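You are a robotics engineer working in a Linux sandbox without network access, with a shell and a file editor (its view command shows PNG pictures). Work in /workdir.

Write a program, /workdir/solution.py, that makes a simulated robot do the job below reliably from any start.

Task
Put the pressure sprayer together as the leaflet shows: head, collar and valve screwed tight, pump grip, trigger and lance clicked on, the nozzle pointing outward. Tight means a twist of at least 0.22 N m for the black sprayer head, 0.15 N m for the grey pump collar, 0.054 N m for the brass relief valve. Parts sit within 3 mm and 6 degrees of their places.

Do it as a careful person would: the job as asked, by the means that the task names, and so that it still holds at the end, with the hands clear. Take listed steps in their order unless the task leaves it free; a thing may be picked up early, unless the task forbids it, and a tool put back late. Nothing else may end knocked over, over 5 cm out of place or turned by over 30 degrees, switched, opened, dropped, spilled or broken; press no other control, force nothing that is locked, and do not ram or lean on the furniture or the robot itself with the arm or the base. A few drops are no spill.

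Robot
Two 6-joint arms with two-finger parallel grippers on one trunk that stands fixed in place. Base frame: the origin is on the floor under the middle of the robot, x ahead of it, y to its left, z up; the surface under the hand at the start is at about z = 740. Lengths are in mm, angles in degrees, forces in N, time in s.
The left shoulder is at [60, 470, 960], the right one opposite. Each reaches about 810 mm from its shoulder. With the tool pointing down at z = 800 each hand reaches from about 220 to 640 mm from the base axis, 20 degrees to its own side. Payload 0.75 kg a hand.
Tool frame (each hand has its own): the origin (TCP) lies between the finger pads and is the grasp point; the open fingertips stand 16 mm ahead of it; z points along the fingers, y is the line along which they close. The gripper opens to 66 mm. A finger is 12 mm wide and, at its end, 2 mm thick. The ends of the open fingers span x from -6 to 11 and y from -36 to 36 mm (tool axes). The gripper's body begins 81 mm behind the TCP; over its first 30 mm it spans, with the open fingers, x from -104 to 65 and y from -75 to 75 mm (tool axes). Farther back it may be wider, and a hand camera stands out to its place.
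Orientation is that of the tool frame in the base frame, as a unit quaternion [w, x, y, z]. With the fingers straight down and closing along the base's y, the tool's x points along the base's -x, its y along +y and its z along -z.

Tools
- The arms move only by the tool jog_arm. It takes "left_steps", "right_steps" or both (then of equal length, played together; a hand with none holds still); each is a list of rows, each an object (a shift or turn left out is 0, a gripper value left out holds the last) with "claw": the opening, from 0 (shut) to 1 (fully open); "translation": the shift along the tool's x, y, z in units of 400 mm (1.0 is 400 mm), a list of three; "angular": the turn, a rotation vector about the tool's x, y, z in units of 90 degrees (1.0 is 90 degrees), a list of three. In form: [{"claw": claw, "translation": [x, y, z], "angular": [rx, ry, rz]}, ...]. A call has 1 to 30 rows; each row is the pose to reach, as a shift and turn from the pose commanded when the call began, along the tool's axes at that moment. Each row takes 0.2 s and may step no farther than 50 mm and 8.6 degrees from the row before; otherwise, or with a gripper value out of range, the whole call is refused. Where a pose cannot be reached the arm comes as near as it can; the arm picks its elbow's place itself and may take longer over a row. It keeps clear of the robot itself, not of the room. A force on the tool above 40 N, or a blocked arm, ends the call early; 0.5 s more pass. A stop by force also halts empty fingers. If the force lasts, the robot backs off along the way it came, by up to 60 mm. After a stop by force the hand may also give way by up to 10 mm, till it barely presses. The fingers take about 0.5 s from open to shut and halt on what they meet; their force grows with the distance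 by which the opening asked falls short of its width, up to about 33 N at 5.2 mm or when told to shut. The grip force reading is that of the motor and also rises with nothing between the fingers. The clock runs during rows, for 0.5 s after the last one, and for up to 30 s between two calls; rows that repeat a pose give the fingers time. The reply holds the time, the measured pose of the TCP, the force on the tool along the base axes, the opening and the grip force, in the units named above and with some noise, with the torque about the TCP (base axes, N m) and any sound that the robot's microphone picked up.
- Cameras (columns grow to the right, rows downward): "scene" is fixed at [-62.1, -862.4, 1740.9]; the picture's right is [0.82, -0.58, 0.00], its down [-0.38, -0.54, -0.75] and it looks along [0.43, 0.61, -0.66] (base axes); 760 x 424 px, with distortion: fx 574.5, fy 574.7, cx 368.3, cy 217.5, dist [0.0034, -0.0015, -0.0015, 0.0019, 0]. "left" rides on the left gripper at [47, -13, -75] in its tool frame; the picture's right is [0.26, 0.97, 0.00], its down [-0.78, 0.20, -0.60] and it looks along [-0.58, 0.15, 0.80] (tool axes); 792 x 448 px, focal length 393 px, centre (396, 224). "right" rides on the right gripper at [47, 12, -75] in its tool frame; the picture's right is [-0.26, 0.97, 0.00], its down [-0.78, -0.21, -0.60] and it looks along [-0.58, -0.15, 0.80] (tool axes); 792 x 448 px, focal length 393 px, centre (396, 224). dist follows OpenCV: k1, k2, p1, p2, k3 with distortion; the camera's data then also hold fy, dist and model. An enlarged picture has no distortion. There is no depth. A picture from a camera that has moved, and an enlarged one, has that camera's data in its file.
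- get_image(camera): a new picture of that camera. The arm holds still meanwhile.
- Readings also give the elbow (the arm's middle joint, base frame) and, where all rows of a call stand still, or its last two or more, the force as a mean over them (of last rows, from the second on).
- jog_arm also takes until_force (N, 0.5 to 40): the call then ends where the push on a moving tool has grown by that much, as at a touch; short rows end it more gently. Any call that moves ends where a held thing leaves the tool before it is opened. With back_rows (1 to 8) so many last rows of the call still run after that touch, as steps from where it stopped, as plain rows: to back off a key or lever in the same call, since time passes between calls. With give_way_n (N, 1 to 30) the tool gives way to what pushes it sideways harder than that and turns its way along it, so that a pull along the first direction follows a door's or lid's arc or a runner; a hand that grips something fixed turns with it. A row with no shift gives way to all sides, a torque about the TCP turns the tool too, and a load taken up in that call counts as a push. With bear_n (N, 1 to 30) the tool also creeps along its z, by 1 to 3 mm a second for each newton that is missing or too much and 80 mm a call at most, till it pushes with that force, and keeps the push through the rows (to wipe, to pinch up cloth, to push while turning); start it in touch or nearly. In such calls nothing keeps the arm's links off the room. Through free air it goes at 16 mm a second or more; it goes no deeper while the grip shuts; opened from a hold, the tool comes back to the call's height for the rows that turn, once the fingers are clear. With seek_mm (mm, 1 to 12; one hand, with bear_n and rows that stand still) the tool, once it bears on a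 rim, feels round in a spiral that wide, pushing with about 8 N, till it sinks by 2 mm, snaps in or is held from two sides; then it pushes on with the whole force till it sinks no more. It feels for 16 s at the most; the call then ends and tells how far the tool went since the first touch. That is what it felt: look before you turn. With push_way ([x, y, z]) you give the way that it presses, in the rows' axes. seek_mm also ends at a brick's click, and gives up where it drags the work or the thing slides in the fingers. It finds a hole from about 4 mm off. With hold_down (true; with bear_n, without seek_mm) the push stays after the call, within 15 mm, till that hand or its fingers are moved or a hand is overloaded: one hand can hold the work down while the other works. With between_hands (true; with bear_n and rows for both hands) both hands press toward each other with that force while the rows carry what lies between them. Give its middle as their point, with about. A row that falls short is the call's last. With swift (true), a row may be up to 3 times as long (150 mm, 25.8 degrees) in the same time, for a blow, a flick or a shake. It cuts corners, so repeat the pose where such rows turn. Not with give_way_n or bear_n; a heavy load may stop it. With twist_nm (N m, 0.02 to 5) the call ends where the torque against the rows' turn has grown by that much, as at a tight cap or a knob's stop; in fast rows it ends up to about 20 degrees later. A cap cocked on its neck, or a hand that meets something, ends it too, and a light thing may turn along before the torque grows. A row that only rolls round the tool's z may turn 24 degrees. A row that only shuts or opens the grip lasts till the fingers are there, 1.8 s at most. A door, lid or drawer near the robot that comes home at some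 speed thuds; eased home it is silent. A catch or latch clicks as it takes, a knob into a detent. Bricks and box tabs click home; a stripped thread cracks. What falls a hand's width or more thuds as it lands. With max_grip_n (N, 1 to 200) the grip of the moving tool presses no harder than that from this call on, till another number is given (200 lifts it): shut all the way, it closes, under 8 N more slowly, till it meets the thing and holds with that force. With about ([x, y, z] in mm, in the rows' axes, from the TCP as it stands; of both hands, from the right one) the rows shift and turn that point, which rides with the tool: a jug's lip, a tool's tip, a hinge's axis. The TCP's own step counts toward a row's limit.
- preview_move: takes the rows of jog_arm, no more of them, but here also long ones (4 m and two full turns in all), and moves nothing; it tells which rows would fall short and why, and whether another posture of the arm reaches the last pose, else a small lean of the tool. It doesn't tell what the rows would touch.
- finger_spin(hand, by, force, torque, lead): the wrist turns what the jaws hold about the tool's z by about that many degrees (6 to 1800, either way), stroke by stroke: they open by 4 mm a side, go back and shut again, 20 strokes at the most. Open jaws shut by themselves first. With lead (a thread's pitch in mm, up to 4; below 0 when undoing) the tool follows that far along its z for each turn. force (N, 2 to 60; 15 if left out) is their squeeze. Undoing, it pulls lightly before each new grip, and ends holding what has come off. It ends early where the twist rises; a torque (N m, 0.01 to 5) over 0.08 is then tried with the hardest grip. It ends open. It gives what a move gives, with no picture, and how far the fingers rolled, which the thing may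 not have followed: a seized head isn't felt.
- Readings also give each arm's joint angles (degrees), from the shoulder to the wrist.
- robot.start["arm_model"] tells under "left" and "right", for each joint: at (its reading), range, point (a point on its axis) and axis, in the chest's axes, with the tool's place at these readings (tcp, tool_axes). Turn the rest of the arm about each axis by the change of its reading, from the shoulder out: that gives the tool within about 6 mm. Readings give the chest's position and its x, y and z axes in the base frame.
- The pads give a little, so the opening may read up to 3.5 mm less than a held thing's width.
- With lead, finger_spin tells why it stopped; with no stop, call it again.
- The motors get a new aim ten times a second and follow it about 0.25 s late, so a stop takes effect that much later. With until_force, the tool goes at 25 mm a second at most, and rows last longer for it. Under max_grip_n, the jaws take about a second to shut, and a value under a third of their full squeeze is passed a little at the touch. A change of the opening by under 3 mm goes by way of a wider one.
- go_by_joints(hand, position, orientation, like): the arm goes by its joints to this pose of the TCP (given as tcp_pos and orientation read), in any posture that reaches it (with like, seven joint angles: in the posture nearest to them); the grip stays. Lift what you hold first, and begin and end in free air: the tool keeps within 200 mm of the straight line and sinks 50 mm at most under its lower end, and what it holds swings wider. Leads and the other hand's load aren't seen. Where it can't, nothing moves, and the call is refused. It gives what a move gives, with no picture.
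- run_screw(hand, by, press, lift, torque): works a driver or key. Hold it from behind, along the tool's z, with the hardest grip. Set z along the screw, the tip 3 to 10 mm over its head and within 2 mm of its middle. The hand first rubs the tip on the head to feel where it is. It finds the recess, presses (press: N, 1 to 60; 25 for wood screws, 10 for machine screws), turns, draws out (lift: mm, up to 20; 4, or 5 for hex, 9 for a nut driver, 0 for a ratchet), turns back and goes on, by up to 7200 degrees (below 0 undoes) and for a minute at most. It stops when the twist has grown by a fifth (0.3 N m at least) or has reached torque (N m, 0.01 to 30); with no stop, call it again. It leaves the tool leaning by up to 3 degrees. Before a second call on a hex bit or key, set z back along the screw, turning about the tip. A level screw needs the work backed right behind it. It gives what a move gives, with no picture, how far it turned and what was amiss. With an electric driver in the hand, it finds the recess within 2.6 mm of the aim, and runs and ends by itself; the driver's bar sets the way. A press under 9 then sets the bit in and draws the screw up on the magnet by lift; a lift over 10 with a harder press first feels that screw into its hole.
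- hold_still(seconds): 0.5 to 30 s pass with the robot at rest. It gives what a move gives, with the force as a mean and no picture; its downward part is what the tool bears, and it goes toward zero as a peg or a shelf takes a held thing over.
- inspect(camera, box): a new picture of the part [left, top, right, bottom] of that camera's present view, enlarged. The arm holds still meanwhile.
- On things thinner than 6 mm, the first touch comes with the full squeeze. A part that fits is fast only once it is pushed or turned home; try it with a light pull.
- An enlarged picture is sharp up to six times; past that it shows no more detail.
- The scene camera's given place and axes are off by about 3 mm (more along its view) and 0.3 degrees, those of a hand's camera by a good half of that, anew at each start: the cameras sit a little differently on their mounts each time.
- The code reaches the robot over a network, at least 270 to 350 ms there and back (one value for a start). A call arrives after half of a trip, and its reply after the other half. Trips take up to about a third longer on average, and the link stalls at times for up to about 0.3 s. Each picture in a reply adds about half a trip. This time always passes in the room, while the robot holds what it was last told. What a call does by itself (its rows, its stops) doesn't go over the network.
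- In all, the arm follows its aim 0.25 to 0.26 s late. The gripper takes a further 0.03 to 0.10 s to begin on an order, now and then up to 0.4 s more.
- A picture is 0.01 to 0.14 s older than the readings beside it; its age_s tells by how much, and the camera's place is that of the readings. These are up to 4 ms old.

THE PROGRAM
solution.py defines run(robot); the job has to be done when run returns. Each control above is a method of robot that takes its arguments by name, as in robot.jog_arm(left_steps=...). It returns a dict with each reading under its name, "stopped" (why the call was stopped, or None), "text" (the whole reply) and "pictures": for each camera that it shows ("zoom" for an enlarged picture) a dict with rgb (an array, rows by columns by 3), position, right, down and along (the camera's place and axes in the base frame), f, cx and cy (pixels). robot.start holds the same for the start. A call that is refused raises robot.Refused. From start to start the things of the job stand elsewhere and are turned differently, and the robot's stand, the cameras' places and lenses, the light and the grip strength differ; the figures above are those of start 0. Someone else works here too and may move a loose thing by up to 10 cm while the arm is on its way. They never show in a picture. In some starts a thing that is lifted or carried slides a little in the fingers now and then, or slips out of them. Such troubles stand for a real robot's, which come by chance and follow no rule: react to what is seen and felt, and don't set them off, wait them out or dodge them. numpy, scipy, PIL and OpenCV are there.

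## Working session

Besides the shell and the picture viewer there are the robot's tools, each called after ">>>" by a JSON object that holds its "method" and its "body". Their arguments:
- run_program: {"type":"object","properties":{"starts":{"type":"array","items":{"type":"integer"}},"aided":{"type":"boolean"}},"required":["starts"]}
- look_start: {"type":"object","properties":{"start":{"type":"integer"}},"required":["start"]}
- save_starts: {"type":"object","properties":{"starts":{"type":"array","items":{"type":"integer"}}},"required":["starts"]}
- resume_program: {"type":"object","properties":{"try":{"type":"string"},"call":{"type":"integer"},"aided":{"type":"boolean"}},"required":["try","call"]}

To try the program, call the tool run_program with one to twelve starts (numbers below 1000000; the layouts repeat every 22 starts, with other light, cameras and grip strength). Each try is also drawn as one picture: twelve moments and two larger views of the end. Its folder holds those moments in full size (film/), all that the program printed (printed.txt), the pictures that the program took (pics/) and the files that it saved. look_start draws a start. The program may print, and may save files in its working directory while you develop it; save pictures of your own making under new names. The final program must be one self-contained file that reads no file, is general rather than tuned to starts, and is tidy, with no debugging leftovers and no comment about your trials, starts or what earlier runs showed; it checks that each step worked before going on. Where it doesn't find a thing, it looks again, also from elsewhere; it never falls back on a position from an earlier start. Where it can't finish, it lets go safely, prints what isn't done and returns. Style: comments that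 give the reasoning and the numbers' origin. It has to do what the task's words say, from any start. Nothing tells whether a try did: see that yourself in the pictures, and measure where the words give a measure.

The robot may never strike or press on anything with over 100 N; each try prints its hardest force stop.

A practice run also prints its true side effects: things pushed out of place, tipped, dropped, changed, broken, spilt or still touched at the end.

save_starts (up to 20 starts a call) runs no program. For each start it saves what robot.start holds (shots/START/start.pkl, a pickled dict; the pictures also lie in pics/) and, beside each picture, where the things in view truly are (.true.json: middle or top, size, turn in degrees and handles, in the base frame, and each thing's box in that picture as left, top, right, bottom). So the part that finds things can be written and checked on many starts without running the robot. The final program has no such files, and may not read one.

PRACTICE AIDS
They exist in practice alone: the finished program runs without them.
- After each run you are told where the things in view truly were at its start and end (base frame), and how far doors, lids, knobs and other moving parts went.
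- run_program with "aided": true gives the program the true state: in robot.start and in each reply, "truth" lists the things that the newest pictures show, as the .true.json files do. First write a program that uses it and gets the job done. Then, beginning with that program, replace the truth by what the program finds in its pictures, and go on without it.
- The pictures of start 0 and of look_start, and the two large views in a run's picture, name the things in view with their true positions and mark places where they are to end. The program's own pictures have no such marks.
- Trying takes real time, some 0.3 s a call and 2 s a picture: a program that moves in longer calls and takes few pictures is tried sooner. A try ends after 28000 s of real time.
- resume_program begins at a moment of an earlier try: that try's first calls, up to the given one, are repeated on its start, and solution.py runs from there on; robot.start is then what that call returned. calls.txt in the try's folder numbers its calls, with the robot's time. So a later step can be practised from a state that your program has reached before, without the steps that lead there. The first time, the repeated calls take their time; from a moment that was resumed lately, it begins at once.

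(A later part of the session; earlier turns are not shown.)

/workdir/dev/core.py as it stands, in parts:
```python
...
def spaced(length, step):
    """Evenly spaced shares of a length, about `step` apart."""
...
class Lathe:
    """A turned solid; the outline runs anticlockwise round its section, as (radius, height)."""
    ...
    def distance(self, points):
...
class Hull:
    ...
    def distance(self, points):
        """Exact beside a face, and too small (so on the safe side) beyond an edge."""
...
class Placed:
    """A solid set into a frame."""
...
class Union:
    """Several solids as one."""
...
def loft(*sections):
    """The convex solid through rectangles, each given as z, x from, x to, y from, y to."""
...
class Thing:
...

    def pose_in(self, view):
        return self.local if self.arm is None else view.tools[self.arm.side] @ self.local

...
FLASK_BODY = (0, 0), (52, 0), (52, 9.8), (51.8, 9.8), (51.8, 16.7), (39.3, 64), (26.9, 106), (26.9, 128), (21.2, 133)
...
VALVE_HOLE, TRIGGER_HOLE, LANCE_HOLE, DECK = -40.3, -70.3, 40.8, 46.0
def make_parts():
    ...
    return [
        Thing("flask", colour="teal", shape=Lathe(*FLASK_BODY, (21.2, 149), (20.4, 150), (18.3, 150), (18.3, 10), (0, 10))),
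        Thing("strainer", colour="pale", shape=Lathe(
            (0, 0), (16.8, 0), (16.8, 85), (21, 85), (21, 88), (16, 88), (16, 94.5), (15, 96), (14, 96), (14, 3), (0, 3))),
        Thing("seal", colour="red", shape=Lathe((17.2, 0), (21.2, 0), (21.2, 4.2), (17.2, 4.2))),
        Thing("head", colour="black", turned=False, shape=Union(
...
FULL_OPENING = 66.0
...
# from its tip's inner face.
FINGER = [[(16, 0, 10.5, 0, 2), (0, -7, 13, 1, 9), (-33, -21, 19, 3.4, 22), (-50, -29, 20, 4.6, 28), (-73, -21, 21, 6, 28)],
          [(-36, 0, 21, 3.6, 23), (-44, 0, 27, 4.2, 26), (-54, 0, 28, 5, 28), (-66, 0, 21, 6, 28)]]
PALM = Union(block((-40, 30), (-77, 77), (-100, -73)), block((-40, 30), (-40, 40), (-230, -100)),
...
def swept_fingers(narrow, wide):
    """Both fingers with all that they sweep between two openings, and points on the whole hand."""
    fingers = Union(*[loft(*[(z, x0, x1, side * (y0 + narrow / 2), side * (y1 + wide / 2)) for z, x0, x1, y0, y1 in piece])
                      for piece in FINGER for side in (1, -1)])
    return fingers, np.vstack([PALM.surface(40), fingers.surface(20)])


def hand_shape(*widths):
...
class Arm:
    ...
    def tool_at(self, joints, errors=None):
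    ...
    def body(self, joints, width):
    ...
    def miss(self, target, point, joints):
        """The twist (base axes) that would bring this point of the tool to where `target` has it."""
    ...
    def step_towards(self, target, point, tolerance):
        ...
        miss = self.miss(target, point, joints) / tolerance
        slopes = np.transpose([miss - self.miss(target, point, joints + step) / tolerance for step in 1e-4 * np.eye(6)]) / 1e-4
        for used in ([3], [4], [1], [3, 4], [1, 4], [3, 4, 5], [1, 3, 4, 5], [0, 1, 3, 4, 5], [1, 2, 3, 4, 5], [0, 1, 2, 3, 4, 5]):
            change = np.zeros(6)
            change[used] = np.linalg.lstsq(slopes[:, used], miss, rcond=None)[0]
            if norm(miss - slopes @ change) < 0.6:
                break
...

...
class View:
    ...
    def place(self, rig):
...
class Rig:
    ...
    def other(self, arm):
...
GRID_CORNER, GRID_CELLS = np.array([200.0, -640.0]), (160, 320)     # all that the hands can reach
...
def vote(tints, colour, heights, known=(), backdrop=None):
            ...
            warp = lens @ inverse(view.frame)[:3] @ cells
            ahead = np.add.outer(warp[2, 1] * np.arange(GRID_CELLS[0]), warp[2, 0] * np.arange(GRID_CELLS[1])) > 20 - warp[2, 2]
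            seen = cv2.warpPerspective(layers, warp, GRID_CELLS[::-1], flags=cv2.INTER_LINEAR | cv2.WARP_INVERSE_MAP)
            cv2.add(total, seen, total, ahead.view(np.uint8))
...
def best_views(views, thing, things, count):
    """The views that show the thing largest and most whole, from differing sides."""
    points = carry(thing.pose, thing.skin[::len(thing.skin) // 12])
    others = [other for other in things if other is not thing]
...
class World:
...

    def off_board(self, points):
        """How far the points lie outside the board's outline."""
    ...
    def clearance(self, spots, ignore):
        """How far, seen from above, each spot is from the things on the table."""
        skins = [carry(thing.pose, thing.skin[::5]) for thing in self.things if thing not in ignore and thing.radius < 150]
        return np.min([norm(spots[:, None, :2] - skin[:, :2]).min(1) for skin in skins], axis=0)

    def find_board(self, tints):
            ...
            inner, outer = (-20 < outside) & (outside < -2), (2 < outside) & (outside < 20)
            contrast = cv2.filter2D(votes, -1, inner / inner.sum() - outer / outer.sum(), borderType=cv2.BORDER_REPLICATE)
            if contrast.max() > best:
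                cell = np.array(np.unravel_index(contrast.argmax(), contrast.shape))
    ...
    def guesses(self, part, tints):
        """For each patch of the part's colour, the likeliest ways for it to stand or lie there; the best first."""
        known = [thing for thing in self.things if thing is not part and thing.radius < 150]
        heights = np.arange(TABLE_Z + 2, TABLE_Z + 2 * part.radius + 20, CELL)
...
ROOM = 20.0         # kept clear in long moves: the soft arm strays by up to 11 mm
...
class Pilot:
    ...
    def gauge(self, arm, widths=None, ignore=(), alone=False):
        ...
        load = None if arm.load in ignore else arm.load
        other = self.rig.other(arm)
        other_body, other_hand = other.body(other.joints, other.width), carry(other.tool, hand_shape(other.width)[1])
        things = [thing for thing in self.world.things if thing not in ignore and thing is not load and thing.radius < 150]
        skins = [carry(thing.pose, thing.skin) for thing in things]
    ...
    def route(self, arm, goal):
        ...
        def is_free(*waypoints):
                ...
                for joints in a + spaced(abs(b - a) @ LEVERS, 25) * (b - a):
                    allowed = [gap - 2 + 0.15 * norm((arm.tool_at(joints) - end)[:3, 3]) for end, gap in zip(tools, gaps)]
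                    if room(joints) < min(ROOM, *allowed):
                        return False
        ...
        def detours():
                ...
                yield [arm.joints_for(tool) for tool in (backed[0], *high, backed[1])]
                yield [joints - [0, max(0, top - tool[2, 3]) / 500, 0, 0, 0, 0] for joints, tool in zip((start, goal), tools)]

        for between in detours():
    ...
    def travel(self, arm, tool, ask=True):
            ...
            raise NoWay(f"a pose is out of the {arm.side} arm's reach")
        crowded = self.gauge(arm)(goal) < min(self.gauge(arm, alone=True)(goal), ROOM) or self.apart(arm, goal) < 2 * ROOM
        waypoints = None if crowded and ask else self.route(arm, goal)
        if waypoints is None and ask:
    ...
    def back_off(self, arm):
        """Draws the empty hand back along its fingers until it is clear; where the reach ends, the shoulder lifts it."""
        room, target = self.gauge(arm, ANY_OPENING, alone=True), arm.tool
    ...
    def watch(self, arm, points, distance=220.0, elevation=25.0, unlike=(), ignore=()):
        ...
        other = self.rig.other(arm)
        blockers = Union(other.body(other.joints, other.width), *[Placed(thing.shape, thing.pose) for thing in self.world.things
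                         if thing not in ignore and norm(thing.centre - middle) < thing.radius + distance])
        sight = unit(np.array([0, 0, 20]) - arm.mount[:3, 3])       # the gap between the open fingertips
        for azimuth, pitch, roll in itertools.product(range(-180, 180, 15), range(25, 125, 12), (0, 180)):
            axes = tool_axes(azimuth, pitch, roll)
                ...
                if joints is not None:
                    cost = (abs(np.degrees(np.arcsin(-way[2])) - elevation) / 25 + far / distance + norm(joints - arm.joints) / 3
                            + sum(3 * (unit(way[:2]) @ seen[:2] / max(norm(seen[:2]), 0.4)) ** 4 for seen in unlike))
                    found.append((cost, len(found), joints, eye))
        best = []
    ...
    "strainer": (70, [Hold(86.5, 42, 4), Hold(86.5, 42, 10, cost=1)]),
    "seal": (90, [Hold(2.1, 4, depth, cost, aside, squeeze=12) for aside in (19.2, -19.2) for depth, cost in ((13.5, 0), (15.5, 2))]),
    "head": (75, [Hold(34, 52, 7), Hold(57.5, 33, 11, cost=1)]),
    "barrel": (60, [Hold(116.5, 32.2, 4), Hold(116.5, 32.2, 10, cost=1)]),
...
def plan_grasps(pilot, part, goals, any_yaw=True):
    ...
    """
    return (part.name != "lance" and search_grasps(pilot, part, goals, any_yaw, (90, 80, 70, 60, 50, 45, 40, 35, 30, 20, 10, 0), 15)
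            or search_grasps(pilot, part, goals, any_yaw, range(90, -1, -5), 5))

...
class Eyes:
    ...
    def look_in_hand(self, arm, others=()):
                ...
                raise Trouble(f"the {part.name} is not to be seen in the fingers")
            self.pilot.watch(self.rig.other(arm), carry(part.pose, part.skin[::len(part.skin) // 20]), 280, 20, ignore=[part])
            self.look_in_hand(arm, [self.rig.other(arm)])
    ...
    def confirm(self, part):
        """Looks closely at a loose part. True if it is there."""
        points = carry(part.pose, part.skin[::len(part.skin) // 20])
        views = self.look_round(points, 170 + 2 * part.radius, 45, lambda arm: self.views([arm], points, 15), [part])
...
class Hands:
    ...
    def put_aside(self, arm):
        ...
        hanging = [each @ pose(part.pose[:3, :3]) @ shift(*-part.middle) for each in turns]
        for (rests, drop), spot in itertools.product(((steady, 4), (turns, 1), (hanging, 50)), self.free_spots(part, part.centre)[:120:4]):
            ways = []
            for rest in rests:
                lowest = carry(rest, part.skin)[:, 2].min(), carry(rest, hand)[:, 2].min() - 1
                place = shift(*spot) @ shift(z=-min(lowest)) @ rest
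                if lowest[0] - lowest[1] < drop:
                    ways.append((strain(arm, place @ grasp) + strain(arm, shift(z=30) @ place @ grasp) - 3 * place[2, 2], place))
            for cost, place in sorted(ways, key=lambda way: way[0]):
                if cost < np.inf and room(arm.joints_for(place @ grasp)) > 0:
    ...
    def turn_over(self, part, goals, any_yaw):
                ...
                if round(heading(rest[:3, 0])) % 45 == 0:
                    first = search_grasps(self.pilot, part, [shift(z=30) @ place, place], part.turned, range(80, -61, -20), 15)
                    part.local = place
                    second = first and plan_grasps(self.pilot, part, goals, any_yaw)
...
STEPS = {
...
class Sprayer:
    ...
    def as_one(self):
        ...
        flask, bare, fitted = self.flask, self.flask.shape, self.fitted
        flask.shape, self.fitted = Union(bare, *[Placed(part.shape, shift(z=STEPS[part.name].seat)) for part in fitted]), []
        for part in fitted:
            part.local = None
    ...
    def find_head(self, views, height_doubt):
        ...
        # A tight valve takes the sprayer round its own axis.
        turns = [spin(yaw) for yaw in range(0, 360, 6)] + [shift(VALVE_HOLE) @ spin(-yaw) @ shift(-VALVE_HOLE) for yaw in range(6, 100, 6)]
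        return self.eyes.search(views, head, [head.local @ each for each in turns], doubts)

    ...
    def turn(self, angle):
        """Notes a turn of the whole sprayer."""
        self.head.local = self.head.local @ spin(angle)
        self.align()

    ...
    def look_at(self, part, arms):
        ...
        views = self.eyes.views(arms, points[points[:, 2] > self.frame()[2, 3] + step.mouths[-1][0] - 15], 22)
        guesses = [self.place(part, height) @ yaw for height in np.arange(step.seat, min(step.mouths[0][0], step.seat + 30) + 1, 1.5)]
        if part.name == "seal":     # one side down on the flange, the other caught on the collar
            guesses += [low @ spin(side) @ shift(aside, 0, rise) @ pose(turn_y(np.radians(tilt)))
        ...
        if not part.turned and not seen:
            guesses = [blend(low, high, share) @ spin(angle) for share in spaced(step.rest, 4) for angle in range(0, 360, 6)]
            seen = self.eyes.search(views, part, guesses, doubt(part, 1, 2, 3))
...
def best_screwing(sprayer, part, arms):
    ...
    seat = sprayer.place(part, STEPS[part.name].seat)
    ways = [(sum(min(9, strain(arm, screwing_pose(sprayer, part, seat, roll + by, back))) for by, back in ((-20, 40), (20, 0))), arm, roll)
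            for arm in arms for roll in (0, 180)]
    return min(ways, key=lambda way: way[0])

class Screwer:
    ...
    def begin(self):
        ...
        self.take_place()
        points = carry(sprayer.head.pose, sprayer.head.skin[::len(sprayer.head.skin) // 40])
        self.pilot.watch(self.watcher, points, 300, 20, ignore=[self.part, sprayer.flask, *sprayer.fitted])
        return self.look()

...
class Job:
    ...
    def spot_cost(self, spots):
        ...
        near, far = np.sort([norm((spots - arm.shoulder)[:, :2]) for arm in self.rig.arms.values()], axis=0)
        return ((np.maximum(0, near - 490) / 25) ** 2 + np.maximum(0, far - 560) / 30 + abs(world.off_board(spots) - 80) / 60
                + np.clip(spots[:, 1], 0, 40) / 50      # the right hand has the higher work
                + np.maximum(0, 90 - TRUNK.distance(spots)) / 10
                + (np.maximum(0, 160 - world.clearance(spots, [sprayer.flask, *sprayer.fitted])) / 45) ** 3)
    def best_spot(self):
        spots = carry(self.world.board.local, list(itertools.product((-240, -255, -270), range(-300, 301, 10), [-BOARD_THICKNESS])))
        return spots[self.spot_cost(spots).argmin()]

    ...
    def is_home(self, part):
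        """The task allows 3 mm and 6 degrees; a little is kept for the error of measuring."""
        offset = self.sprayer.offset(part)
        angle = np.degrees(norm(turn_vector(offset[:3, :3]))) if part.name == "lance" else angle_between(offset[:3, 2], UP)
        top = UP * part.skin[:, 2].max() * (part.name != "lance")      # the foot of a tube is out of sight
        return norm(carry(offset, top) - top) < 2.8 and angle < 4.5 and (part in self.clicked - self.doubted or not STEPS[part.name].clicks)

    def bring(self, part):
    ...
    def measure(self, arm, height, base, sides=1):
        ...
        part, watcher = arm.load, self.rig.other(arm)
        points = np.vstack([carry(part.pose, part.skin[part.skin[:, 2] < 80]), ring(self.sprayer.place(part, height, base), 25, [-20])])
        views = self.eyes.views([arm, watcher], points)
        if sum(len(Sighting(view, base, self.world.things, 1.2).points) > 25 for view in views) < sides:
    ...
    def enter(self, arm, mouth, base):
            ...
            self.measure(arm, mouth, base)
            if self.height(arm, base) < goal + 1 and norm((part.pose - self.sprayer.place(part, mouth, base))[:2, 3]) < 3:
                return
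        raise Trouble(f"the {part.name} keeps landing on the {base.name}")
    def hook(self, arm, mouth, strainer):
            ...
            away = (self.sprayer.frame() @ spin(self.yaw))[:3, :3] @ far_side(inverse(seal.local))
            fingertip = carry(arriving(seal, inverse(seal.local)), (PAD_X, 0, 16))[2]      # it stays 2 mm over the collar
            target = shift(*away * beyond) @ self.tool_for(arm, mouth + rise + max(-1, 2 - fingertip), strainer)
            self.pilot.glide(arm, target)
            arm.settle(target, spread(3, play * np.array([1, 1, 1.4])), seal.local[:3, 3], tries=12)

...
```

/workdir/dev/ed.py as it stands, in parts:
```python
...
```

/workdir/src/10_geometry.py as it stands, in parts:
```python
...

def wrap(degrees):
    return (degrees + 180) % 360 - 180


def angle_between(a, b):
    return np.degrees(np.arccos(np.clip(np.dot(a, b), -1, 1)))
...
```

```bash
cd /workdir && cat > /tmp/e3.py <<'EOF'
from ed import *
sub('10',('''def wrap(degrees):
    return (degrees + 180) % 360 - 180


''',''))
sub('25',('''shape=Lathe(*FLASK_BODY, (21.2, 149)''','''shape=Lathe(
            *FLASK_BODY, (21.2, 149)'''),
("(16, 88), (16, 94.5), (15, 96), (14, 96), (14, 3)","(16, 88), (16, 94.5), (15, 96),\n            (14, 96), (14, 3)"),
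('''    def pose_in(self, view):''','''    def points(self, count):
        """About so many points on the thing, in the base frame."""
        return carry(self.pose, self.skin[::len(self.skin) // count])

    def pose_in(self, view):'''))
sub('30',("(-50, -29, 20, 4.6, 28), (-73, -21, 21, 6, 28)],","(-50, -29, 20, 4.6, 28),\n           (-73, -21, 21, 6, 28)],"),
('''    fingers = Union(*[loft(*[(z, x0, x1, side * (y0 + narrow / 2), side * (y1 + wide / 2)) for z, x0, x1, y0, y1 in piece])
''','''    fingers = Union(*[loft(*[(z, x0, x1, side * (y0 + narrow / 2), side * (y1 + wide / 2))
                             for z, x0, x1, y0, y1 in piece])
'''),
('''        slopes = np.transpose([miss - self.miss(target, point, joints + step) / tolerance for step in 1e-4 * np.eye(6)]) / 1e-4
        for used in ([3], [4], [1], [3, 4], [1, 4], [3, 4, 5], [1, 3, 4, 5], [0, 1, 3, 4, 5], [1, 2, 3, 4, 5], [0, 1, 2, 3, 4, 5]):
''','''        slopes = np.transpose([miss - self.miss(target, point, joints + step) / tolerance
                               for step in 1e-4 * np.eye(6)]) / 1e-4
        for used in ([3], [4], [1], [3, 4], [1, 4], [3, 4, 5], [1, 3, 4, 5],
                     [0, 1, 3, 4, 5], [1, 2, 3, 4, 5], [0, 1, 2, 3, 4, 5]):
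'''))
sub('55',('''            ahead = np.add.outer(warp[2, 1] * np.arange(GRID_CELLS[0]), warp[2, 0] * np.arange(GRID_CELLS[1])) > 20 - warp[2, 2]
''','''            rows, columns = map(np.arange, GRID_CELLS)
            ahead = np.add.outer(warp[2, 1] * rows, warp[2, 0] * columns) > 20 - warp[2, 2]
'''),
("points = carry(thing.pose, thing.skin[::len(thing.skin) // 12])","points = thing.points(12)"),
('''    def off_board(self, points):''','''    def small_things(self, ignore):
        """All but the board and the leaflet."""
        return [thing for thing in self.things if thing not in ignore and thing.radius < 150]

    def off_board(self, points):'''),
("for thing in self.things if thing not in ignore and thing.radius < 150]\n        return np.min","for thing in self.small_things(ignore)]\n        return np.min"),
("known = [thing for thing in self.things if thing is not part and thing.radius < 150]","known = self.small_things([part])"),
('''            contrast = cv2.filter2D(votes, -1, inner / inner.sum() - outer / outer.sum(), borderType=cv2.BORDER_REPLICATE)
''','''            outline = inner / inner.sum() - outer / outer.sum()
            contrast = cv2.filter2D(votes, -1, outline, borderType=cv2.BORDER_REPLICATE)
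'''))
sub('60',("things = [thing for thing in self.world.things if thing not in ignore and thing is not load and thing.radius < 150]","things = self.world.small_things([*ignore, load])"),
('''                    allowed = [gap - 2 + 0.15 * norm((arm.tool_at(joints) - end)[:3, 3]) for end, gap in zip(tools, gaps)]
''','''                    tool = arm.tool_at(joints)
                    allowed = [gap - 2 + 0.15 * norm((tool - end)[:3, 3]) for end, gap in zip(tools, gaps)]
'''),
('''                yield [joints - [0, max(0, top - tool[2, 3]) / 500, 0, 0, 0, 0] for joints, tool in zip((start, goal), tools)]
''','''                yield [joints - [0, max(0, top - tool[2, 3]) / LEVERS[1], 0, 0, 0, 0]
                       for joints, tool in zip((start, goal), tools)]
'''),
('''        crowded = self.gauge(arm)(goal) < min(self.gauge(arm, alone=True)(goal), ROOM) or self.apart(arm, goal) < 2 * ROOM
''','''        crowded = (self.gauge(arm)(goal) < min(self.gauge(arm, alone=True)(goal), ROOM)
                   or self.apart(arm, goal) < 2 * ROOM)
'''),
('''        other = self.rig.other(arm)
        return other.body(other.joints, other.width).distance(carry(arm.tool_at(joints), hand_shape(FULL_OPENING)[1])).min()
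''','''        other, hand = self.rig.other(arm), carry(arm.tool_at(joints), hand_shape(FULL_OPENING)[1])
        return other.body(other.joints, other.width).distance(hand).min()
'''),
('''"""Draws the empty hand back along its fingers until it is clear; where the reach ends, the shoulder lifts it."""''','''"""Draws the empty hand straight back until it is clear; where the reach ends, the shoulder lifts it."""'''),
('''        blockers = Union(other.body(other.joints, other.width), *[Placed(thing.shape, thing.pose) for thing in self.world.things
                         if thing not in ignore and norm(thing.centre - middle) < thing.radius + distance])
''','''        blockers = Union(other.body(other.joints, other.width),
                         *[Placed(thing.shape, thing.pose) for thing in self.world.things
                           if thing not in ignore and norm(thing.centre - middle) < thing.radius + distance])
'''),
('''/ 25 + far / distance + norm(joints - arm.joints) / 3
''','''/ 25 + far / distance
                            + norm(joints - arm.joints) / 3
'''))
sub('65',("for aside in (19.2, -19.2) for depth, cost in ((13.5, 0), (15.5, 2))]),","for aside in (19.2, -19.2)\n                  for depth, cost in ((13.5, 0), (15.5, 2))]),"),
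('''    return (part.name != "lance" and search_grasps(pilot, part, goals, any_yaw, (90, 80, 70, 60, 50, 45, 40, 35, 30, 20, 10, 0), 15)
''','''    coarse = (90, 80, 70, 60, 50, 45, 40, 35, 30, 20, 10, 0)
    return (part.name != "lance" and search_grasps(pilot, part, goals, any_yaw, coarse, 15)
'''))
sub('70',("carry(part.pose, part.skin[::len(part.skin) // 20]), 280","part.points(20), 280"),
("points = carry(part.pose, part.skin[::len(part.skin) // 20])","points = part.points(20)"))
sub('75',('''        for (rests, drop), spot in itertools.product(((steady, 4), (turns, 1), (hanging, 50)), self.free_spots(part, part.centre)[:120:4]):
''','''        spots = self.free_spots(part, part.centre)[:120:4]
        for (rests, drop), spot in itertools.product(((steady, 4), (turns, 1), (hanging, 50)), spots):
'''),
('''                    ways.append((strain(arm, place @ grasp) + strain(arm, shift(z=30) @ place @ grasp) - 3 * place[2, 2], place))
''','''                    cost = strain(arm, place @ grasp) + strain(arm, shift(z=30) @ place @ grasp) - 3 * place[2, 2]
                    ways.append((cost, place))
'''),
('''                    first = search_grasps(self.pilot, part, [shift(z=30) @ place, place], part.turned, range(80, -61, -20), 15)
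''','''                    stops = [shift(z=30) @ place, place]
                    first = search_grasps(self.pilot, part, stops, part.turned, range(80, -61, -20), 15)
'''))
sub('80',('''        flask.shape, self.fitted = Union(bare, *[Placed(part.shape, shift(z=STEPS[part.name].seat)) for part in fitted]), []
''','''        flask.shape = Union(bare, *[Placed(part.shape, shift(z=STEPS[part.name].seat)) for part in fitted])
        self.fitted = []
'''),
('''        turns = [spin(yaw) for yaw in range(0, 360, 6)] + [shift(VALVE_HOLE)''','''        turns = [spin(yaw) for yaw in range(0, 360, 6)]
        turns += [shift(VALVE_HOLE)'''),
('''        guesses = [self.place(part, height) @ yaw for height in np.arange(step.seat, min(step.mouths[0][0], step.seat + 30) + 1, 1.5)]
''','''        heights = np.arange(step.seat, min(step.mouths[0][0], step.seat + 30) + 1, 1.5)
        guesses = [self.place(part, height) @ yaw for height in heights]
'''),
("@ spin(angle) for share in spaced(step.rest, 4) for angle","@ spin(angle)\n                       for share in spaced(step.rest, 4) for angle"))
sub('85',('''    ways = [(sum(min(9, strain(arm, screwing_pose(sprayer, part, seat, roll + by, back))) for by, back in ((-20, 40), (20, 0))), arm, roll)
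            for arm in arms for roll in (0, 180)]
''','''    ways = []
    for arm, roll in itertools.product(arms, (0, 180)):
        ends = screwing_pose(sprayer, part, seat, roll - 20, 40), screwing_pose(sprayer, part, seat, roll + 20, 0)
        ways.append((sum(min(9, strain(arm, end)) for end in ends), arm, roll))
'''),
('''        points = carry(sprayer.head.pose, sprayer.head.skin[::len(sprayer.head.skin) // 40])
        self.pilot.watch(self.watcher, points, 300, 20, ignore=[self.part, sprayer.flask, *sprayer.fitted])
''','''        whole = [self.part, sprayer.flask, *sprayer.fitted]
        self.pilot.watch(self.watcher, sprayer.head.points(40), 300, 20, ignore=whole)
'''))
sub('90',('''/ 30 + abs(world.off_board(spots) - 80) / 60
''','''/ 30
                + abs(world.off_board(spots) - 80) / 60
'''),
('''        spots = carry(self.world.board.local, list(itertools.product((-240, -255, -270), range(-300, 301, 10), [-BOARD_THICKNESS])))
''','''        strip = itertools.product((-240, -255, -270), range(-300, 301, 10), [-BOARD_THICKNESS])
        spots = carry(self.world.board.local, list(strip))
'''),
('''        offset = self.sprayer.offset(part)
        angle = np.degrees(norm(turn_vector(offset[:3, :3]))) if part.name == "lance" else angle_between(offset[:3, 2], UP)
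        top = UP * part.skin[:, 2].max() * (part.name != "lance")      # the foot of a tube is out of sight
        return norm(carry(offset, top) - top) < 2.8 and angle < 4.5 and (part in self.clicked - self.doubted or not STEPS[part.name].clicks)
''','''        if STEPS[part.name].clicks and part not in self.clicked - self.doubted:
            return False
        offset = self.sprayer.offset(part)
        if part.name == "lance":        # its nozzle has to point outward too
            return norm(offset[:3, 3]) < 2.8 and np.degrees(norm(turn_vector(offset[:3, :3]))) < 4.5
        top = UP * part.skin[:, 2].max()        # the foot of a tube is out of sight
        return norm(carry(offset, top) - top) < 2.8 and angle_between(offset[:3, 2], UP) < 4.5
'''),
('''        points = np.vstack([carry(part.pose, part.skin[part.skin[:, 2] < 80]), ring(''','''        points = np.vstack([carry(part.pose, part.skin[part.skin[:, 2] < 80]),
                            ring('''),
('''            if self.height(arm, base) < goal + 1 and norm((part.pose - self.sprayer.place(part, mouth, base))[:2, 3]) < 3:
''','''            aside = norm((part.pose - self.sprayer.place(part, mouth, base))[:2, 3])
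            if self.height(arm, base) < goal + 1 and aside < 3:
'''),
('''            fingertip = carry(arriving(seal, inverse(seal.local)), (PAD_X, 0, 16))[2]      # it stays 2 mm over the collar
            target = shift(*away * beyond) @ self.tool_for(arm, mouth + rise + max(-1, 2 - fingertip), strainer)
''','''            fingertip = carry(arriving(seal, inverse(seal.local)), (PAD_X, 0, 16))[2]
            height = mouth + rise + max(-1, 2 - fingertip)      # the fingertip stays 2 mm over the collar
            target = shift(*away * beyond) @ self.tool_for(arm, height, strainer)
'''))
EOF
./py /tmp/e3.py && ./build && python3 /tmp/unused.py; awk 'length>120{print FILENAME":"FNR": "$0}' src/*.py; grep -n "wrap" dev/*.py | grep -v "^dev/core" | cut -c1-80 | head; ./build dev/prod.py && timeout 500 ./py dev/fake.py t 3 | tail -5
```

```text
hides 284 {'eye'}
surface 287 {'step'}
edges 290 {'eye'}
2736 120 0 0
dev/lab.py:97:    def lead(s,a):return round(wrap(np.degrees(a.solve(a.aim)[5]-a
dev/prod.py:16:    @functools.wraps(f)
3 t903 cpu51 [290. -30.] []
```

```bash
cd /workdir && ./build && cp -r src cache/src_041 && grep -c "" solution.py && tail -12 solution.py; df -h /workdir | tail -1
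```

```text
2736
                    self.pilot.park(arm)


def run(robot):
    job = Job(robot)
    try:
        job.run()
        print("The sprayer is put together.")
    except Exception as reason:     # whatever it was, the hands must not be left holding a part
        missing = [name for name in STEPS if job.world.parts[name] not in job.sprayer.fitted]
        print(f"Stopped, because {reason}. Not done: {', '.join(missing)}.")
    job.finish()
/dev/vda        252G  8.1G   74G  10% /
```

>>> {"method": "run_program", "body": {"starts": [132,135,136,138,140,141,142,144,145,146,147,149]}}

```text
start 132: the program ran to its end; ended at 1740 s after 1019 calls; force stops 0; side effects: none; picture: runs/041_start132/film.png
truly, at the start (base frame, mm): teal sprayer flask middle [446.0, 37.0, 824.0], turned -162.0 degrees; white strainer tube middle [355.0, -130.0, 759.0], turned 61.0 degrees; red neck seal middle [471.0, 232.0, 759.0], turned -90.0 degrees; brass pump barrel middle [686.0, 148.0, 808.0], turned -175.0 degrees; piston rod middle [474.0, -128.0, 820.0], turned -90.0 degrees; black sprayer head middle [527.0, 416.0, 780.0], turned 173.0 degrees; grey pump collar middle [672.0, -152.0, 758.0], turned -77.0 degrees; yellow pump grip middle [541.0, -71.0, 764.0], turned 121.0 degrees; brass relief valve middle [519.0, -231.0, 761.0], turned 78.0 degrees; red thumb trigger middle [418.0, -300.0, 760.0], turned -129.0 degrees; brass spray lance middle [585.0, -322.0, 789.0], turned -90.0 degrees; sprayer kit board middle [563.0, 3.0, 776.0], turned -90.0 degrees
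truly, at the end (base frame, mm): teal sprayer flask middle [296.0, 56.0, 815.0], turned -159.0 degrees; red neck seal middle [296.0, 57.0, 895.0], turned 73.0 degrees; brass pump barrel middle [296.0, 57.0, 882.0], turned -169.0 degrees; piston rod middle [296.0, 57.0, 898.0], turned -25.0 degrees; black sprayer head middle [294.0, 74.0, 907.0], turned -83.0 degrees; grey pump collar middle [296.0, 56.0, 937.0], turned -148.0 degrees; yellow pump grip middle [296.0, 57.0, 969.0], turned -81.0 degrees; brass relief valve middle [291.0, 96.0, 925.0], turned -96.0 degrees; red thumb trigger middle [288.0, 126.0, 924.0], turned -20.0 degrees; brass spray lance middle [303.0, -9.0, 945.0], turned -84.0 degrees
trigger: the trigger is not seen in its place
The sprayer is put together.

start 135: the program ran to its end; ended at 1753 s after 969 calls; force stops 0; side effects: none; picture: runs/041_start135/film.png
truly, at the start (base frame, mm): teal sprayer flask middle [575.0, -30.0, 824.0], turned -136.0 degrees; white strainer tube middle [679.0, 234.0, 797.0], turned 151.0 degrees; red neck seal middle [470.0, 170.0, 759.0], turned -90.0 degrees; piston rod middle [470.0, -190.0, 820.0], turned -90.0 degrees; black sprayer head middle [575.0, 126.0, 780.0], turned -4.0 degrees; grey pump collar middle [417.0, -103.0, 758.0], turned 29.0 degrees; yellow pump grip middle [492.0, -332.0, 764.0], turned -9.0 degrees; brass relief valve middle [667.0, -135.0, 761.0], turned -141.0 degrees; red thumb trigger middle [574.0, -463.0, 760.0], turned -177.0 degrees; brass spray lance middle [580.0, -385.0, 789.0], turned -90.0 degrees; sprayer kit board middle [560.0, -60.0, 776.0], turned -90.0 degrees
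truly, at the end (base frame, mm): teal sprayer flask middle [297.0, -65.0, 815.0], turned 62.0 degrees; white strainer tube middle [297.0, -65.0, 853.0], turned -28.0 degrees; red neck seal middle [297.0, -65.0, 895.0], turned -59.0 degrees; brass pump barrel middle [297.0, -65.0, 882.0], turned 59.0 degrees; piston rod middle [297.0, -65.0, 898.0], turned -116.0 degrees; black sprayer head middle [280.0, -58.0, 907.0], turned -22.0 degrees; grey pump collar middle [297.0, -65.0, 937.0], turned 100.0 degrees; yellow pump grip middle [297.0, -65.0, 970.0], turned 31.0 degrees; brass relief valve middle [260.0, -50.0, 925.0], turned -147.0 degrees; red thumb trigger middle [232.0, -39.0, 924.0], turned -64.0 degrees; brass spray lance middle [358.0, -90.0, 945.0], turned -22.0 degrees
The sprayer is put together.

start 136: the program ran to its end; ended at 1605 s after 910 calls; force stops 0; side effects: none; picture: runs/041_start136/film.png
truly, at the start (base frame, mm): teal sprayer flask middle [498.0, 153.0, 824.0], turned 62.0 degrees; white strainer tube middle [314.0, 152.0, 788.0], turned -94.0 degrees; red neck seal middle [470.0, 270.0, 759.0], turned -90.0 degrees; brass pump barrel middle [526.0, 403.0, 808.0], turned -56.0 degrees; piston rod middle [470.0, -90.0, 820.0], turned -90.0 degrees; black sprayer head middle [613.0, 0.0, 780.0], turned 144.0 degrees; grey pump collar middle [396.0, -318.0, 756.0], turned 64.0 degrees; yellow pump grip middle [644.0, -242.0, 764.0], turned -109.0 degrees; brass relief valve middle [417.0, -144.0, 761.0], turned 24.0 degrees; red thumb trigger middle [480.0, -311.0, 760.0], turned 166.0 degrees; brass spray lance middle [580.0, -285.0, 789.0], turned -90.0 degrees; sprayer kit board middle [560.0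, 40.0, 776.0], turned -90.0 degrees
truly, at the end (base frame, mm): teal sprayer flask middle [266.0, -31.0, 815.0], turned 26.0 degrees; white strainer tube middle [267.0, -31.0, 853.0], turned -118.0 degrees; red neck seal middle [267.0, -31.0, 895.0], turned -43.0 degrees; piston rod middle [266.0, -31.0, 898.0], turned -41.0 degrees; black sprayer head middle [271.0, -14.0, 907.0], turned -105.0 degrees; grey pump collar middle [266.0, -31.0, 937.0], turned 98.0 degrees; yellow pump grip middle [266.0, -31.0, 970.0], turned -19.0 degrees; brass spray lance middle [249.0, -95.0, 945.0], turned -106.0 degrees
flask: the left arm was stopped in row 6 (left hand): the held thing left the tool; the commanded pose is now the measured one
The sprayer is put together.

start 138: the program ran to its end; ended at 1773 s after 1005 calls; force stops 0; side effects: none; picture: runs/041_start138/film.png
truly, at the start (base frame, mm): teal sprayer flask middle [615.0, 98.0, 824.0], turned 95.0 degrees; white strainer tube middle [673.0, 235.0, 797.0], turned 100.0 degrees; red neck seal middle [470.0, 270.0, 759.0], turned -90.0 degrees; brass pump barrel middle [509.0, 136.0, 808.0], turned 177.0 degrees; piston rod middle [470.0, -90.0, 820.0], turned -90.0 degrees; black sprayer head middle [380.0, 155.0, 776.0], turned 95.0 degrees; grey pump collar middle [657.0, -125.0, 758.0], turned 60.0 degrees; yellow pump grip middle [652.0, -297.0, 764.0], turned 98.0 degrees; brass relief valve middle [510.0, -103.0, 761.0], turned 16.0 degrees; red thumb trigger middle [374.0, 27.0, 751.0], turned -85.0 degrees; brass spray lance middle [580.0, -285.0, 789.0], turned -90.0 degrees
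truly, at the end (base frame, mm): teal sprayer flask middle [254.0, -73.0, 815.0], turned -88.0 degrees; white strainer tube middle [254.0, -73.0, 853.0], turned -134.0 degrees; red neck seal middle [255.0, -73.0, 895.0], turned 31.0 degrees; brass pump barrel middle [254.0, -74.0, 882.0], turned 58.0 degrees; piston rod middle [255.0, -73.0, 898.0], turned -141.0 degrees; black sprayer head middle [272.0, -74.0, 907.0], turned 177.0 degrees; grey pump collar middle [254.0, -73.0, 937.0], turned -177.0 degrees; yellow pump grip middle [255.0, -73.0, 970.0], turned 51.0 degrees; brass relief valve middle [294.0, -76.0, 925.0], turned 161.0 degrees; red thumb trigger middle [324.0, -77.0, 924.0], turned 164.0 degrees; brass spray lance middle [188.0, -69.0, 945.0], turned 175.0 degrees
The sprayer is put together.

start 140: the program ran to its end; ended at 1838 s after 1006 calls; force stops 0; side effects: none; picture: runs/041_start140/film.png
truly, at the start (base frame, mm): teal sprayer flask middle [488.0, -18.0, 824.0], turned -113.0 degrees; white strainer tube middle [636.0, 86.0, 797.0], turned 74.0 degrees; red neck seal middle [472.0, 224.0, 759.0], turned -91.0 degrees; brass pump barrel middle [702.0, 158.0, 808.0], turned -166.0 degrees; piston rod middle [466.0, -136.0, 820.0], turned -91.0 degrees; black sprayer head middle [696.0, 266.0, 780.0], turned 157.0 degrees; grey pump collar middle [561.0, -184.0, 758.0], turned 169.0 degrees; yellow pump grip middle [619.0, 1.0, 764.0], turned 103.0 degrees; brass relief valve middle [435.0, -338.0, 761.0], turned -5.0 degrees; red thumb trigger middle [554.0, -255.0, 760.0], turned -39.0 degrees; brass spray lance middle [572.0, -333.0, 789.0], turned -91.0 degrees
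truly, at the end (base frame, mm): teal sprayer flask middle [291.0, -74.0, 815.0], turned -43.0 degrees; white strainer tube middle [290.0, -73.0, 853.0], turned -140.0 degrees; red neck seal middle [290.0, -74.0, 895.0], turned -141.0 degrees; brass pump barrel middle [290.0, -73.0, 882.0], turned -81.0 degrees; piston rod middle [290.0, -74.0, 898.0], turned 71.0 degrees; black sprayer head middle [285.0, -91.0, 907.0], turned 73.0 degrees; grey pump collar middle [291.0, -74.0, 937.0], turned 139.0 degrees; yellow pump grip middle [290.0, -74.0, 969.0], turned -64.0 degrees; brass relief valve middle [279.0, -112.0, 925.0], turned 130.0 degrees; red thumb trigger middle [270.0, -141.0, 924.0], turned -40.0 degrees; brass spray lance middle [310.0, -10.0, 945.0], turned 73.0 degrees
The sprayer is put together.

start 141: the program ran to its end; ended at 1487 s after 858 calls; force stops 0; side effects: none; picture: runs/041_start141/film.png
truly, at the start (base frame, mm): teal sprayer flask middle [379.0, -27.0, 822.0], turned 57.0 degrees; white strainer tube middle [531.0, -166.0, 797.0], turned -112.0 degrees; red neck seal middle [470.0, 170.0, 759.0], turned -90.0 degrees; brass pump barrel middle [539.0, 153.0, 808.0], turned 92.0 degrees; piston rod middle [470.0, -190.0, 820.0], turned -90.0 degrees; black sprayer head middle [541.0, 316.0, 780.0], turned 11.0 degrees; grey pump collar middle [499.0, -357.0, 758.0], turned -159.0 degrees; yellow pump grip middle [408.0, -371.0, 764.0], turned -175.0 degrees; brass relief valve middle [686.0, -164.0, 761.0], turned 146.0 degrees; red thumb trigger middle [693.0, -97.0, 760.0], turned 176.0 degrees; brass spray lance middle [580.0, -385.0, 789.0], turned -90.0 degrees; sprayer kit board middle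 [560.0, -60.0, 776.0], turned -90.0 degrees
truly, at the end (base frame, mm): teal sprayer flask middle [309.0, -64.0, 815.0], turned 81.0 degrees; white strainer tube middle [309.0, -63.0, 853.0], turned 153.0 degrees; red neck seal middle [309.0, -64.0, 895.0], turned -73.0 degrees; brass pump barrel middle [310.0, -64.0, 882.0], turned -3.0 degrees; piston rod middle [309.0, -64.0, 898.0], turned -162.0 degrees; black sprayer head middle [294.0, -72.0, 907.0], turned 29.0 degrees; yellow pump grip middle [309.0, -64.0, 970.0], turned -71.0 degrees; red thumb trigger middle [248.0, -97.0, 924.0], turned 160.0 degrees; brass spray lance middle [367.0, -32.0, 945.0], turned 29.0 degrees
The sprayer is put together.

start 142: the program ran to its end; ended at 1564 s after 907 calls; force stops 0; side effects: none; picture: runs/041_start142/film.png
truly, at the start (base frame, mm): teal sprayer flask middle [364.0, -94.0, 820.0], turned 99.0 degrees; white strainer tube middle [541.0, 410.0, 797.0], turned -59.0 degrees; red neck seal middle [470.0, 270.0, 759.0], turned -90.0 degrees; brass pump barrel middle [533.0, 199.0, 808.0], turned -175.0 degrees; piston rod middle [470.0, -90.0, 820.0], turned -90.0 degrees; black sprayer head middle [382.0, 358.0, 778.0], turned 20.0 degrees; grey pump collar middle [375.0, -258.0, 749.0], turned -149.0 degrees; yellow pump grip middle [642.0, -87.0, 764.0], turned -44.0 degrees; brass relief valve middle [532.0, -274.0, 761.0], turned -24.0 degrees; red thumb trigger middle [473.0, 48.0, 760.0], turned -53.0 degrees; brass spray lance middle [580.0, -285.0, 789.0], turned -90.0 degrees; sprayer kit board middle [560.0, 40.0, 776.0], turned -90.0 degrees
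truly, at the end (base frame, mm): teal sprayer flask middle [280.0, -27.0, 815.0], turned 24.0 degrees; white strainer tube middle [280.0, -27.0, 853.0], turned 59.0 degrees; red neck seal middle [280.0, -27.0, 895.0], turned -138.0 degrees; brass pump barrel middle [280.0, -27.0, 882.0], turned 101.0 degrees; piston rod middle [280.0, -26.0, 898.0], turned -142.0 degrees; black sprayer head middle [296.0, -34.0, 907.0], turned 155.0 degrees; grey pump collar middle [280.0, -27.0, 937.0], turned 11.0 degrees; yellow pump grip middle [280.0, -26.0, 970.0], turned -34.0 degrees; brass relief valve middle [316.0, -44.0, 925.0], turned 117.0 degrees; red thumb trigger middle [343.0, -56.0, 924.0], turned 25.0 degrees; brass spray lance middle [220.0, 1.0, 945.0], turned 156.0 degrees
The sprayer is put together.

start 144: the program ran to its end; ended at 1774 s after 1026 calls; force stops 0; side effects: none; picture: runs/041_start144/film.png
truly, at the start (base frame, mm): teal sprayer flask middle [386.0, 118.0, 822.0], turned -64.0 degrees; white strainer tube middle [634.0, -107.0, 797.0], turned -65.0 degrees; red neck seal middle [473.0, 271.0, 759.0], turned -90.0 degrees; brass pump barrel middle [654.0, 307.0, 808.0], turned -130.0 degrees; piston rod middle [474.0, -89.0, 820.0], turned -90.0 degrees; black sprayer head middle [708.0, 177.0, 780.0], turned 117.0 degrees; grey pump collar middle [476.0, -344.0, 758.0], turned -127.0 degrees; yellow pump grip middle [560.0, -121.0, 764.0], turned 77.0 degrees; brass relief valve middle [670.0, -254.0, 761.0], turned -122.0 degrees; red thumb trigger middle [474.0, -172.0, 760.0], turned -111.0 degrees; brass spray lance middle [585.0, -284.0, 789.0], turned -90.0 degrees; sprayer kit board middle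 [564.0, 41.0, 776.0], turned -90.0 degrees
truly, at the end (base frame, mm): teal sprayer flask middle [299.0, -74.0, 815.0], turned -42.0 degrees; red neck seal middle [299.0, -73.0, 895.0], turned 121.0 degrees; brass pump barrel middle [298.0, -74.0, 882.0], turned 105.0 degrees; piston rod middle [298.0, -74.0, 898.0], turned 149.0 degrees; black sprayer head middle [298.0, -92.0, 907.0], turned 86.0 degrees; grey pump collar middle [299.0, -74.0, 937.0], turned 23.0 degrees; yellow pump grip middle [298.0, -74.0, 970.0], turned 74.0 degrees; brass relief valve middle [296.0, -114.0, 925.0], turned -155.0 degrees; red thumb trigger middle [294.0, -144.0, 924.0], turned -115.0 degrees; brass spray lance middle [303.0, -8.0, 945.0], turned 88.0 degrees
rod: the rod has left its way in
rod: the rod has left its way in
rod: there is no free way for the right arm
The sprayer is put together.

start 145: the program ran to its end; ended at 1742 s after 1000 calls; force stops 0; side effects: none; picture: runs/041_start145/film.png
truly, at the start (base frame, mm): teal sprayer flask middle [642.0, 74.0, 824.0], turned -2.0 degrees; white strainer tube middle [360.0, 247.0, 788.0], turned 8.0 degrees; red neck seal middle [470.0, 270.0, 759.0], turned -90.0 degrees; brass pump barrel middle [405.0, 123.0, 808.0], turned -124.0 degrees; piston rod middle [470.0, -90.0, 820.0], turned -90.0 degrees; black sprayer head middle [630.0, 217.0, 780.0], turned -55.0 degrees; grey pump collar middle [519.0, 129.0, 758.0], turned 36.0 degrees; yellow pump grip middle [644.0, -297.0, 764.0], turned 136.0 degrees; brass relief valve middle [436.0, -233.0, 761.0], turned -6.0 degrees; red thumb trigger middle [430.0, 35.0, 760.0], turned 168.0 degrees; brass spray lance middle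 [580.0, -285.0, 789.0], turned -90.0 degrees; sprayer kit board middle [560.0, 40.0, 776.0], turned -90.0 degrees
truly, at the end (base frame, mm): teal sprayer flask middle [246.0, -47.0, 815.0], turned 80.0 degrees; white strainer tube middle [245.0, -47.0, 853.0], turned 134.0 degrees; red neck seal middle [245.0, -47.0, 895.0], turned -63.0 degrees; brass pump barrel middle [246.0, -47.0, 882.0], turned 159.0 degrees; piston rod middle [247.0, -47.0, 898.0], turned -167.0 degrees; black sprayer head middle [259.0, -35.0, 907.0], turned -138.0 degrees; grey pump collar middle [246.0, -47.0, 937.0], turned 67.0 degrees; yellow pump grip middle [247.0, -47.0, 970.0], turned 149.0 degrees; brass relief valve middle [275.0, -20.0, 925.0], turned 27.0 degrees; red thumb trigger middle [298.0, 0.0, 924.0], turned 151.0 degrees; brass spray lance middle [197.0, -92.0, 945.0], turned -137.0 degrees
trigger: the trigger is not seen in its place
The sprayer is put together.

start 146: the program ran to its end; ended at 1563 s after 920 calls; force stops 0; side effects: none; picture: runs/041_start146/film.png
truly, at the start (base frame, mm): teal sprayer flask middle [515.0, -8.0, 824.0], turned -90.0 degrees; white strainer tube middle [592.0, 178.0, 797.0], turned 37.0 degrees; brass pump barrel middle [708.0, 162.0, 808.0], turned 112.0 degrees; piston rod middle [469.0, -138.0, 820.0], turned -90.0 degrees; black sprayer head middle [632.0, 11.0, 780.0], turned 69.0 degrees; grey pump collar middle [461.0, -366.0, 758.0], turned 53.0 degrees; yellow pump grip middle [580.0, -179.0, 764.0], turned -88.0 degrees; brass relief valve middle [403.0, 22.0, 761.0], turned -17.0 degrees; red thumb trigger middle [671.0, -190.0, 760.0], turned 141.0 degrees; brass spray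 lance middle [578.0, -334.0, 789.0], turned -90.0 degrees; sprayer kit board middle [560.0, -8.0, 776.0], turned -90.0 degrees
truly, at the end (base frame, mm): teal sprayer flask middle [282.0, -68.0, 815.0], turned 101.0 degrees; white strainer tube middle [281.0, -68.0, 853.0], turned -71.0 degrees; red neck seal middle [282.0, -67.0, 895.0], turned -55.0 degrees; brass pump barrel middle [282.0, -68.0, 882.0], turned -20.0 degrees; piston rod middle [281.0, -69.0, 898.0], turned 174.0 degrees; black sprayer head middle [273.0, -84.0, 907.0], turned 60.0 degrees; grey pump collar middle [282.0, -68.0, 937.0], turned -153.0 degrees; yellow pump grip middle [281.0, -69.0, 970.0], turned -103.0 degrees; brass relief valve middle [262.0, -103.0, 925.0], turned -94.0 degrees; red thumb trigger middle [247.0, -129.0, 924.0], turned 168.0 degrees; brass spray lance middle [315.0, -11.0, 945.0], turned 60.0 degrees
The sprayer is put together.

start 147: the program ran to its end; ended at 1630 s after 911 calls; force stops 0; side effects: none; picture: runs/041_start147/film.png
truly, at the start (base frame, mm): teal sprayer flask middle [588.0, 149.0, 824.0], turned -86.0 degrees; red neck seal middle [460.0, 283.0, 759.0], turned -89.0 degrees; brass pump barrel middle [376.0, 114.0, 799.0], turned 43.0 degrees; piston rod middle [466.0, -77.0, 820.0], turned -89.0 degrees; black sprayer head middle [608.0, 302.0, 780.0], turned 114.0 degrees; grey pump collar middle [408.0, -15.0, 758.0], turned 56.0 degrees; yellow pump grip middle [401.0, -90.0, 764.0], turned 173.0 degrees; brass relief valve middle [457.0, -116.0, 761.0], turned -52.0 degrees; red thumb trigger middle [425.0, -225.0, 760.0], turned 89.0 degrees; brass spray lance middle [579.0, -270.0, 789.0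], turned -89.0 degrees; sprayer kit board middle [554.0, 54.0, 776.0], turned -89.0 degrees
truly, at the end (base frame, mm): teal sprayer flask middle [275.0, -62.0, 815.0], turned 86.0 degrees; white strainer tube middle [276.0, -63.0, 853.0], turned -5.0 degrees; red neck seal middle [275.0, -63.0, 895.0], turned -14.0 degrees; black sprayer head middle [270.0, -79.0, 907.0], turned 72.0 degrees; grey pump collar middle [275.0, -62.0, 937.0], turned 160.0 degrees; yellow pump grip middle [275.0, -63.0, 970.0], turned 169.0 degrees; brass relief valve middle [263.0, -100.0, 925.0], turned -55.0 degrees; red thumb trigger middle [254.0, -129.0, 924.0], turned 162.0 degrees; brass spray lance middle [296.0, 1.0, 945.0], turned 72.0 degrees
The sprayer is put together.

start 149: the program ran to its end; ended at 1796 s after 1019 calls; force stops 0; side effects: none; picture: runs/041_start149/film.png
truly, at the start (base frame, mm): teal sprayer flask middle [421.0, 78.0, 821.0], turned -88.0 degrees; white strainer tube middle [692.0, 52.0, 797.0], turned -122.0 degrees; red neck seal middle [520.0, 320.0, 759.0], turned -90.0 degrees; brass pump barrel middle [480.0, 168.0, 808.0], turned 105.0 degrees; piston rod middle [520.0, -40.0, 820.0], turned -90.0 degrees; black sprayer head middle [699.0, 334.0, 780.0], turned -143.0 degrees; grey pump collar middle [459.0, -281.0, 758.0], turned -166.0 degrees; yellow pump grip middle [427.0, -85.0, 759.0], turned 91.0 degrees; brass relief valve middle [432.0, -22.0, 752.0], turned -100.0 degrees; red thumb trigger middle [472.0, -141.0, 760.0], turned -6.0 degrees; brass spray lance middle [630.0, -235.0, 789.0], turned -90.0 degrees; sprayer kit board middle [610.0, 90.0, 776.0], turned -90.0 degrees
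truly, at the end (base frame, mm): teal sprayer flask middle [337.0, 63.0, 815.0], turned 173.0 degrees; white strainer tube middle [337.0, 63.0, 853.0], turned -101.0 degrees; red neck seal middle [338.0, 63.0, 895.0], turned 19.0 degrees; brass pump barrel middle [337.0, 63.0, 882.0], turned 68.0 degrees; piston rod middle [337.0, 63.0, 898.0], turned -158.0 degrees; black sprayer head middle [339.0, 81.0, 907.0], turned -96.0 degrees; grey pump collar middle [337.0, 63.0, 937.0], turned -65.0 degrees; yellow pump grip middle [337.0, 63.0, 969.0], turned -75.0 degrees; brass spray lance middle [330.0, -3.0, 945.0], turned -96.0 degrees
The sprayer is put together.
```

```bash
cd /workdir; for r in runs/041_*; do echo "== $r"; cat $r/printed.txt; done
```

```text
== runs/041_start132
trigger: the trigger is not seen in its place
The sprayer is put together.
== runs/041_start135
The sprayer is put together.
== runs/041_start136
flask: the left arm was stopped in row 6 (left hand): the held thing left the tool; the commanded pose is now the measured one
The sprayer is put together.
== runs/041_start138
The sprayer is put together.
== runs/041_start140
The sprayer is put together.
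== runs/041_start141
The sprayer is put together.
== runs/041_start142
The sprayer is put together.
== runs/041_start144
rod: the rod has left its way in
rod: the rod has left its way in
rod: there is no free way for the right arm
The sprayer is put together.
== runs/041_start145
trigger: the trigger is not seen in its place
The sprayer is put together.
== runs/041_start146
The sprayer is put together.
== runs/041_start147
The sprayer is put together.
== runs/041_start149
The sprayer is put together.
```

```bash
cd /workdir && cp solution.py cache/solution_041.py; ls runs/041_start136 runs/041_start136/film; ls runs/041_start136/pics | tail -6; F=""; for r in runs/041_*; do F="$F $(ls $r/pics/*.png $r/pics/*.jpg 2>/dev/null | sort -V | tail -2 | head -1)"; done; ./py dev/mont.py 4 400 $F; head -c 600 runs/041_start136/calls.txt
```

```text
runs/041_start136:
calls.txt
film
film.png
pics
printed.txt
solution.py

runs/041_start136/film:
00_0s.png
01_47s.png
02_85s.png
03_183s.png
04_256s.png
05_395s.png
06_547s.png
07_791s.png
08_923s.png
09_1137s.png
10_1330s.png
11_1605s.png
957_zoom.json
957_zoom.png
965_zoom.json
965_zoom.png
966_zoom.json
966_zoom.png
1 4.2 s jog_arm
2 5.2 s go_by_joints
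3 8.7 s jog_arm
4 9.8 s go_by_joints
5 10.1 s get_image
6 10.7 s inspect
7 11.2 s inspect
8 11.7 s inspect
9 13.6 s jog_arm
10 13.9 s get_image
11 16.4 s jog_arm
12 16.8 s get_image
13 19.2 s jog_arm
14 19.6 s get_image
15 21.8 s jog_arm
16 22.2 s get_image
17 26.0 s jog_arm
18 26.4 s get_image
19 30.0 s jog_arm
20 30.4 s get_image
21 32.6 s jog_arm
22 33.0 s get_image
23 36.2 s jog_arm
24 36.6 s get_image
25 41.2 s jog_arm
26 41.6 s get_image
27 44.0 s jog_arm
28 44.4 s get_image
29 46.9 s jog_arm
30 47.2 s get_image
31 49.9 s jog_arm
32 51.5 s jog_arm
33 
```

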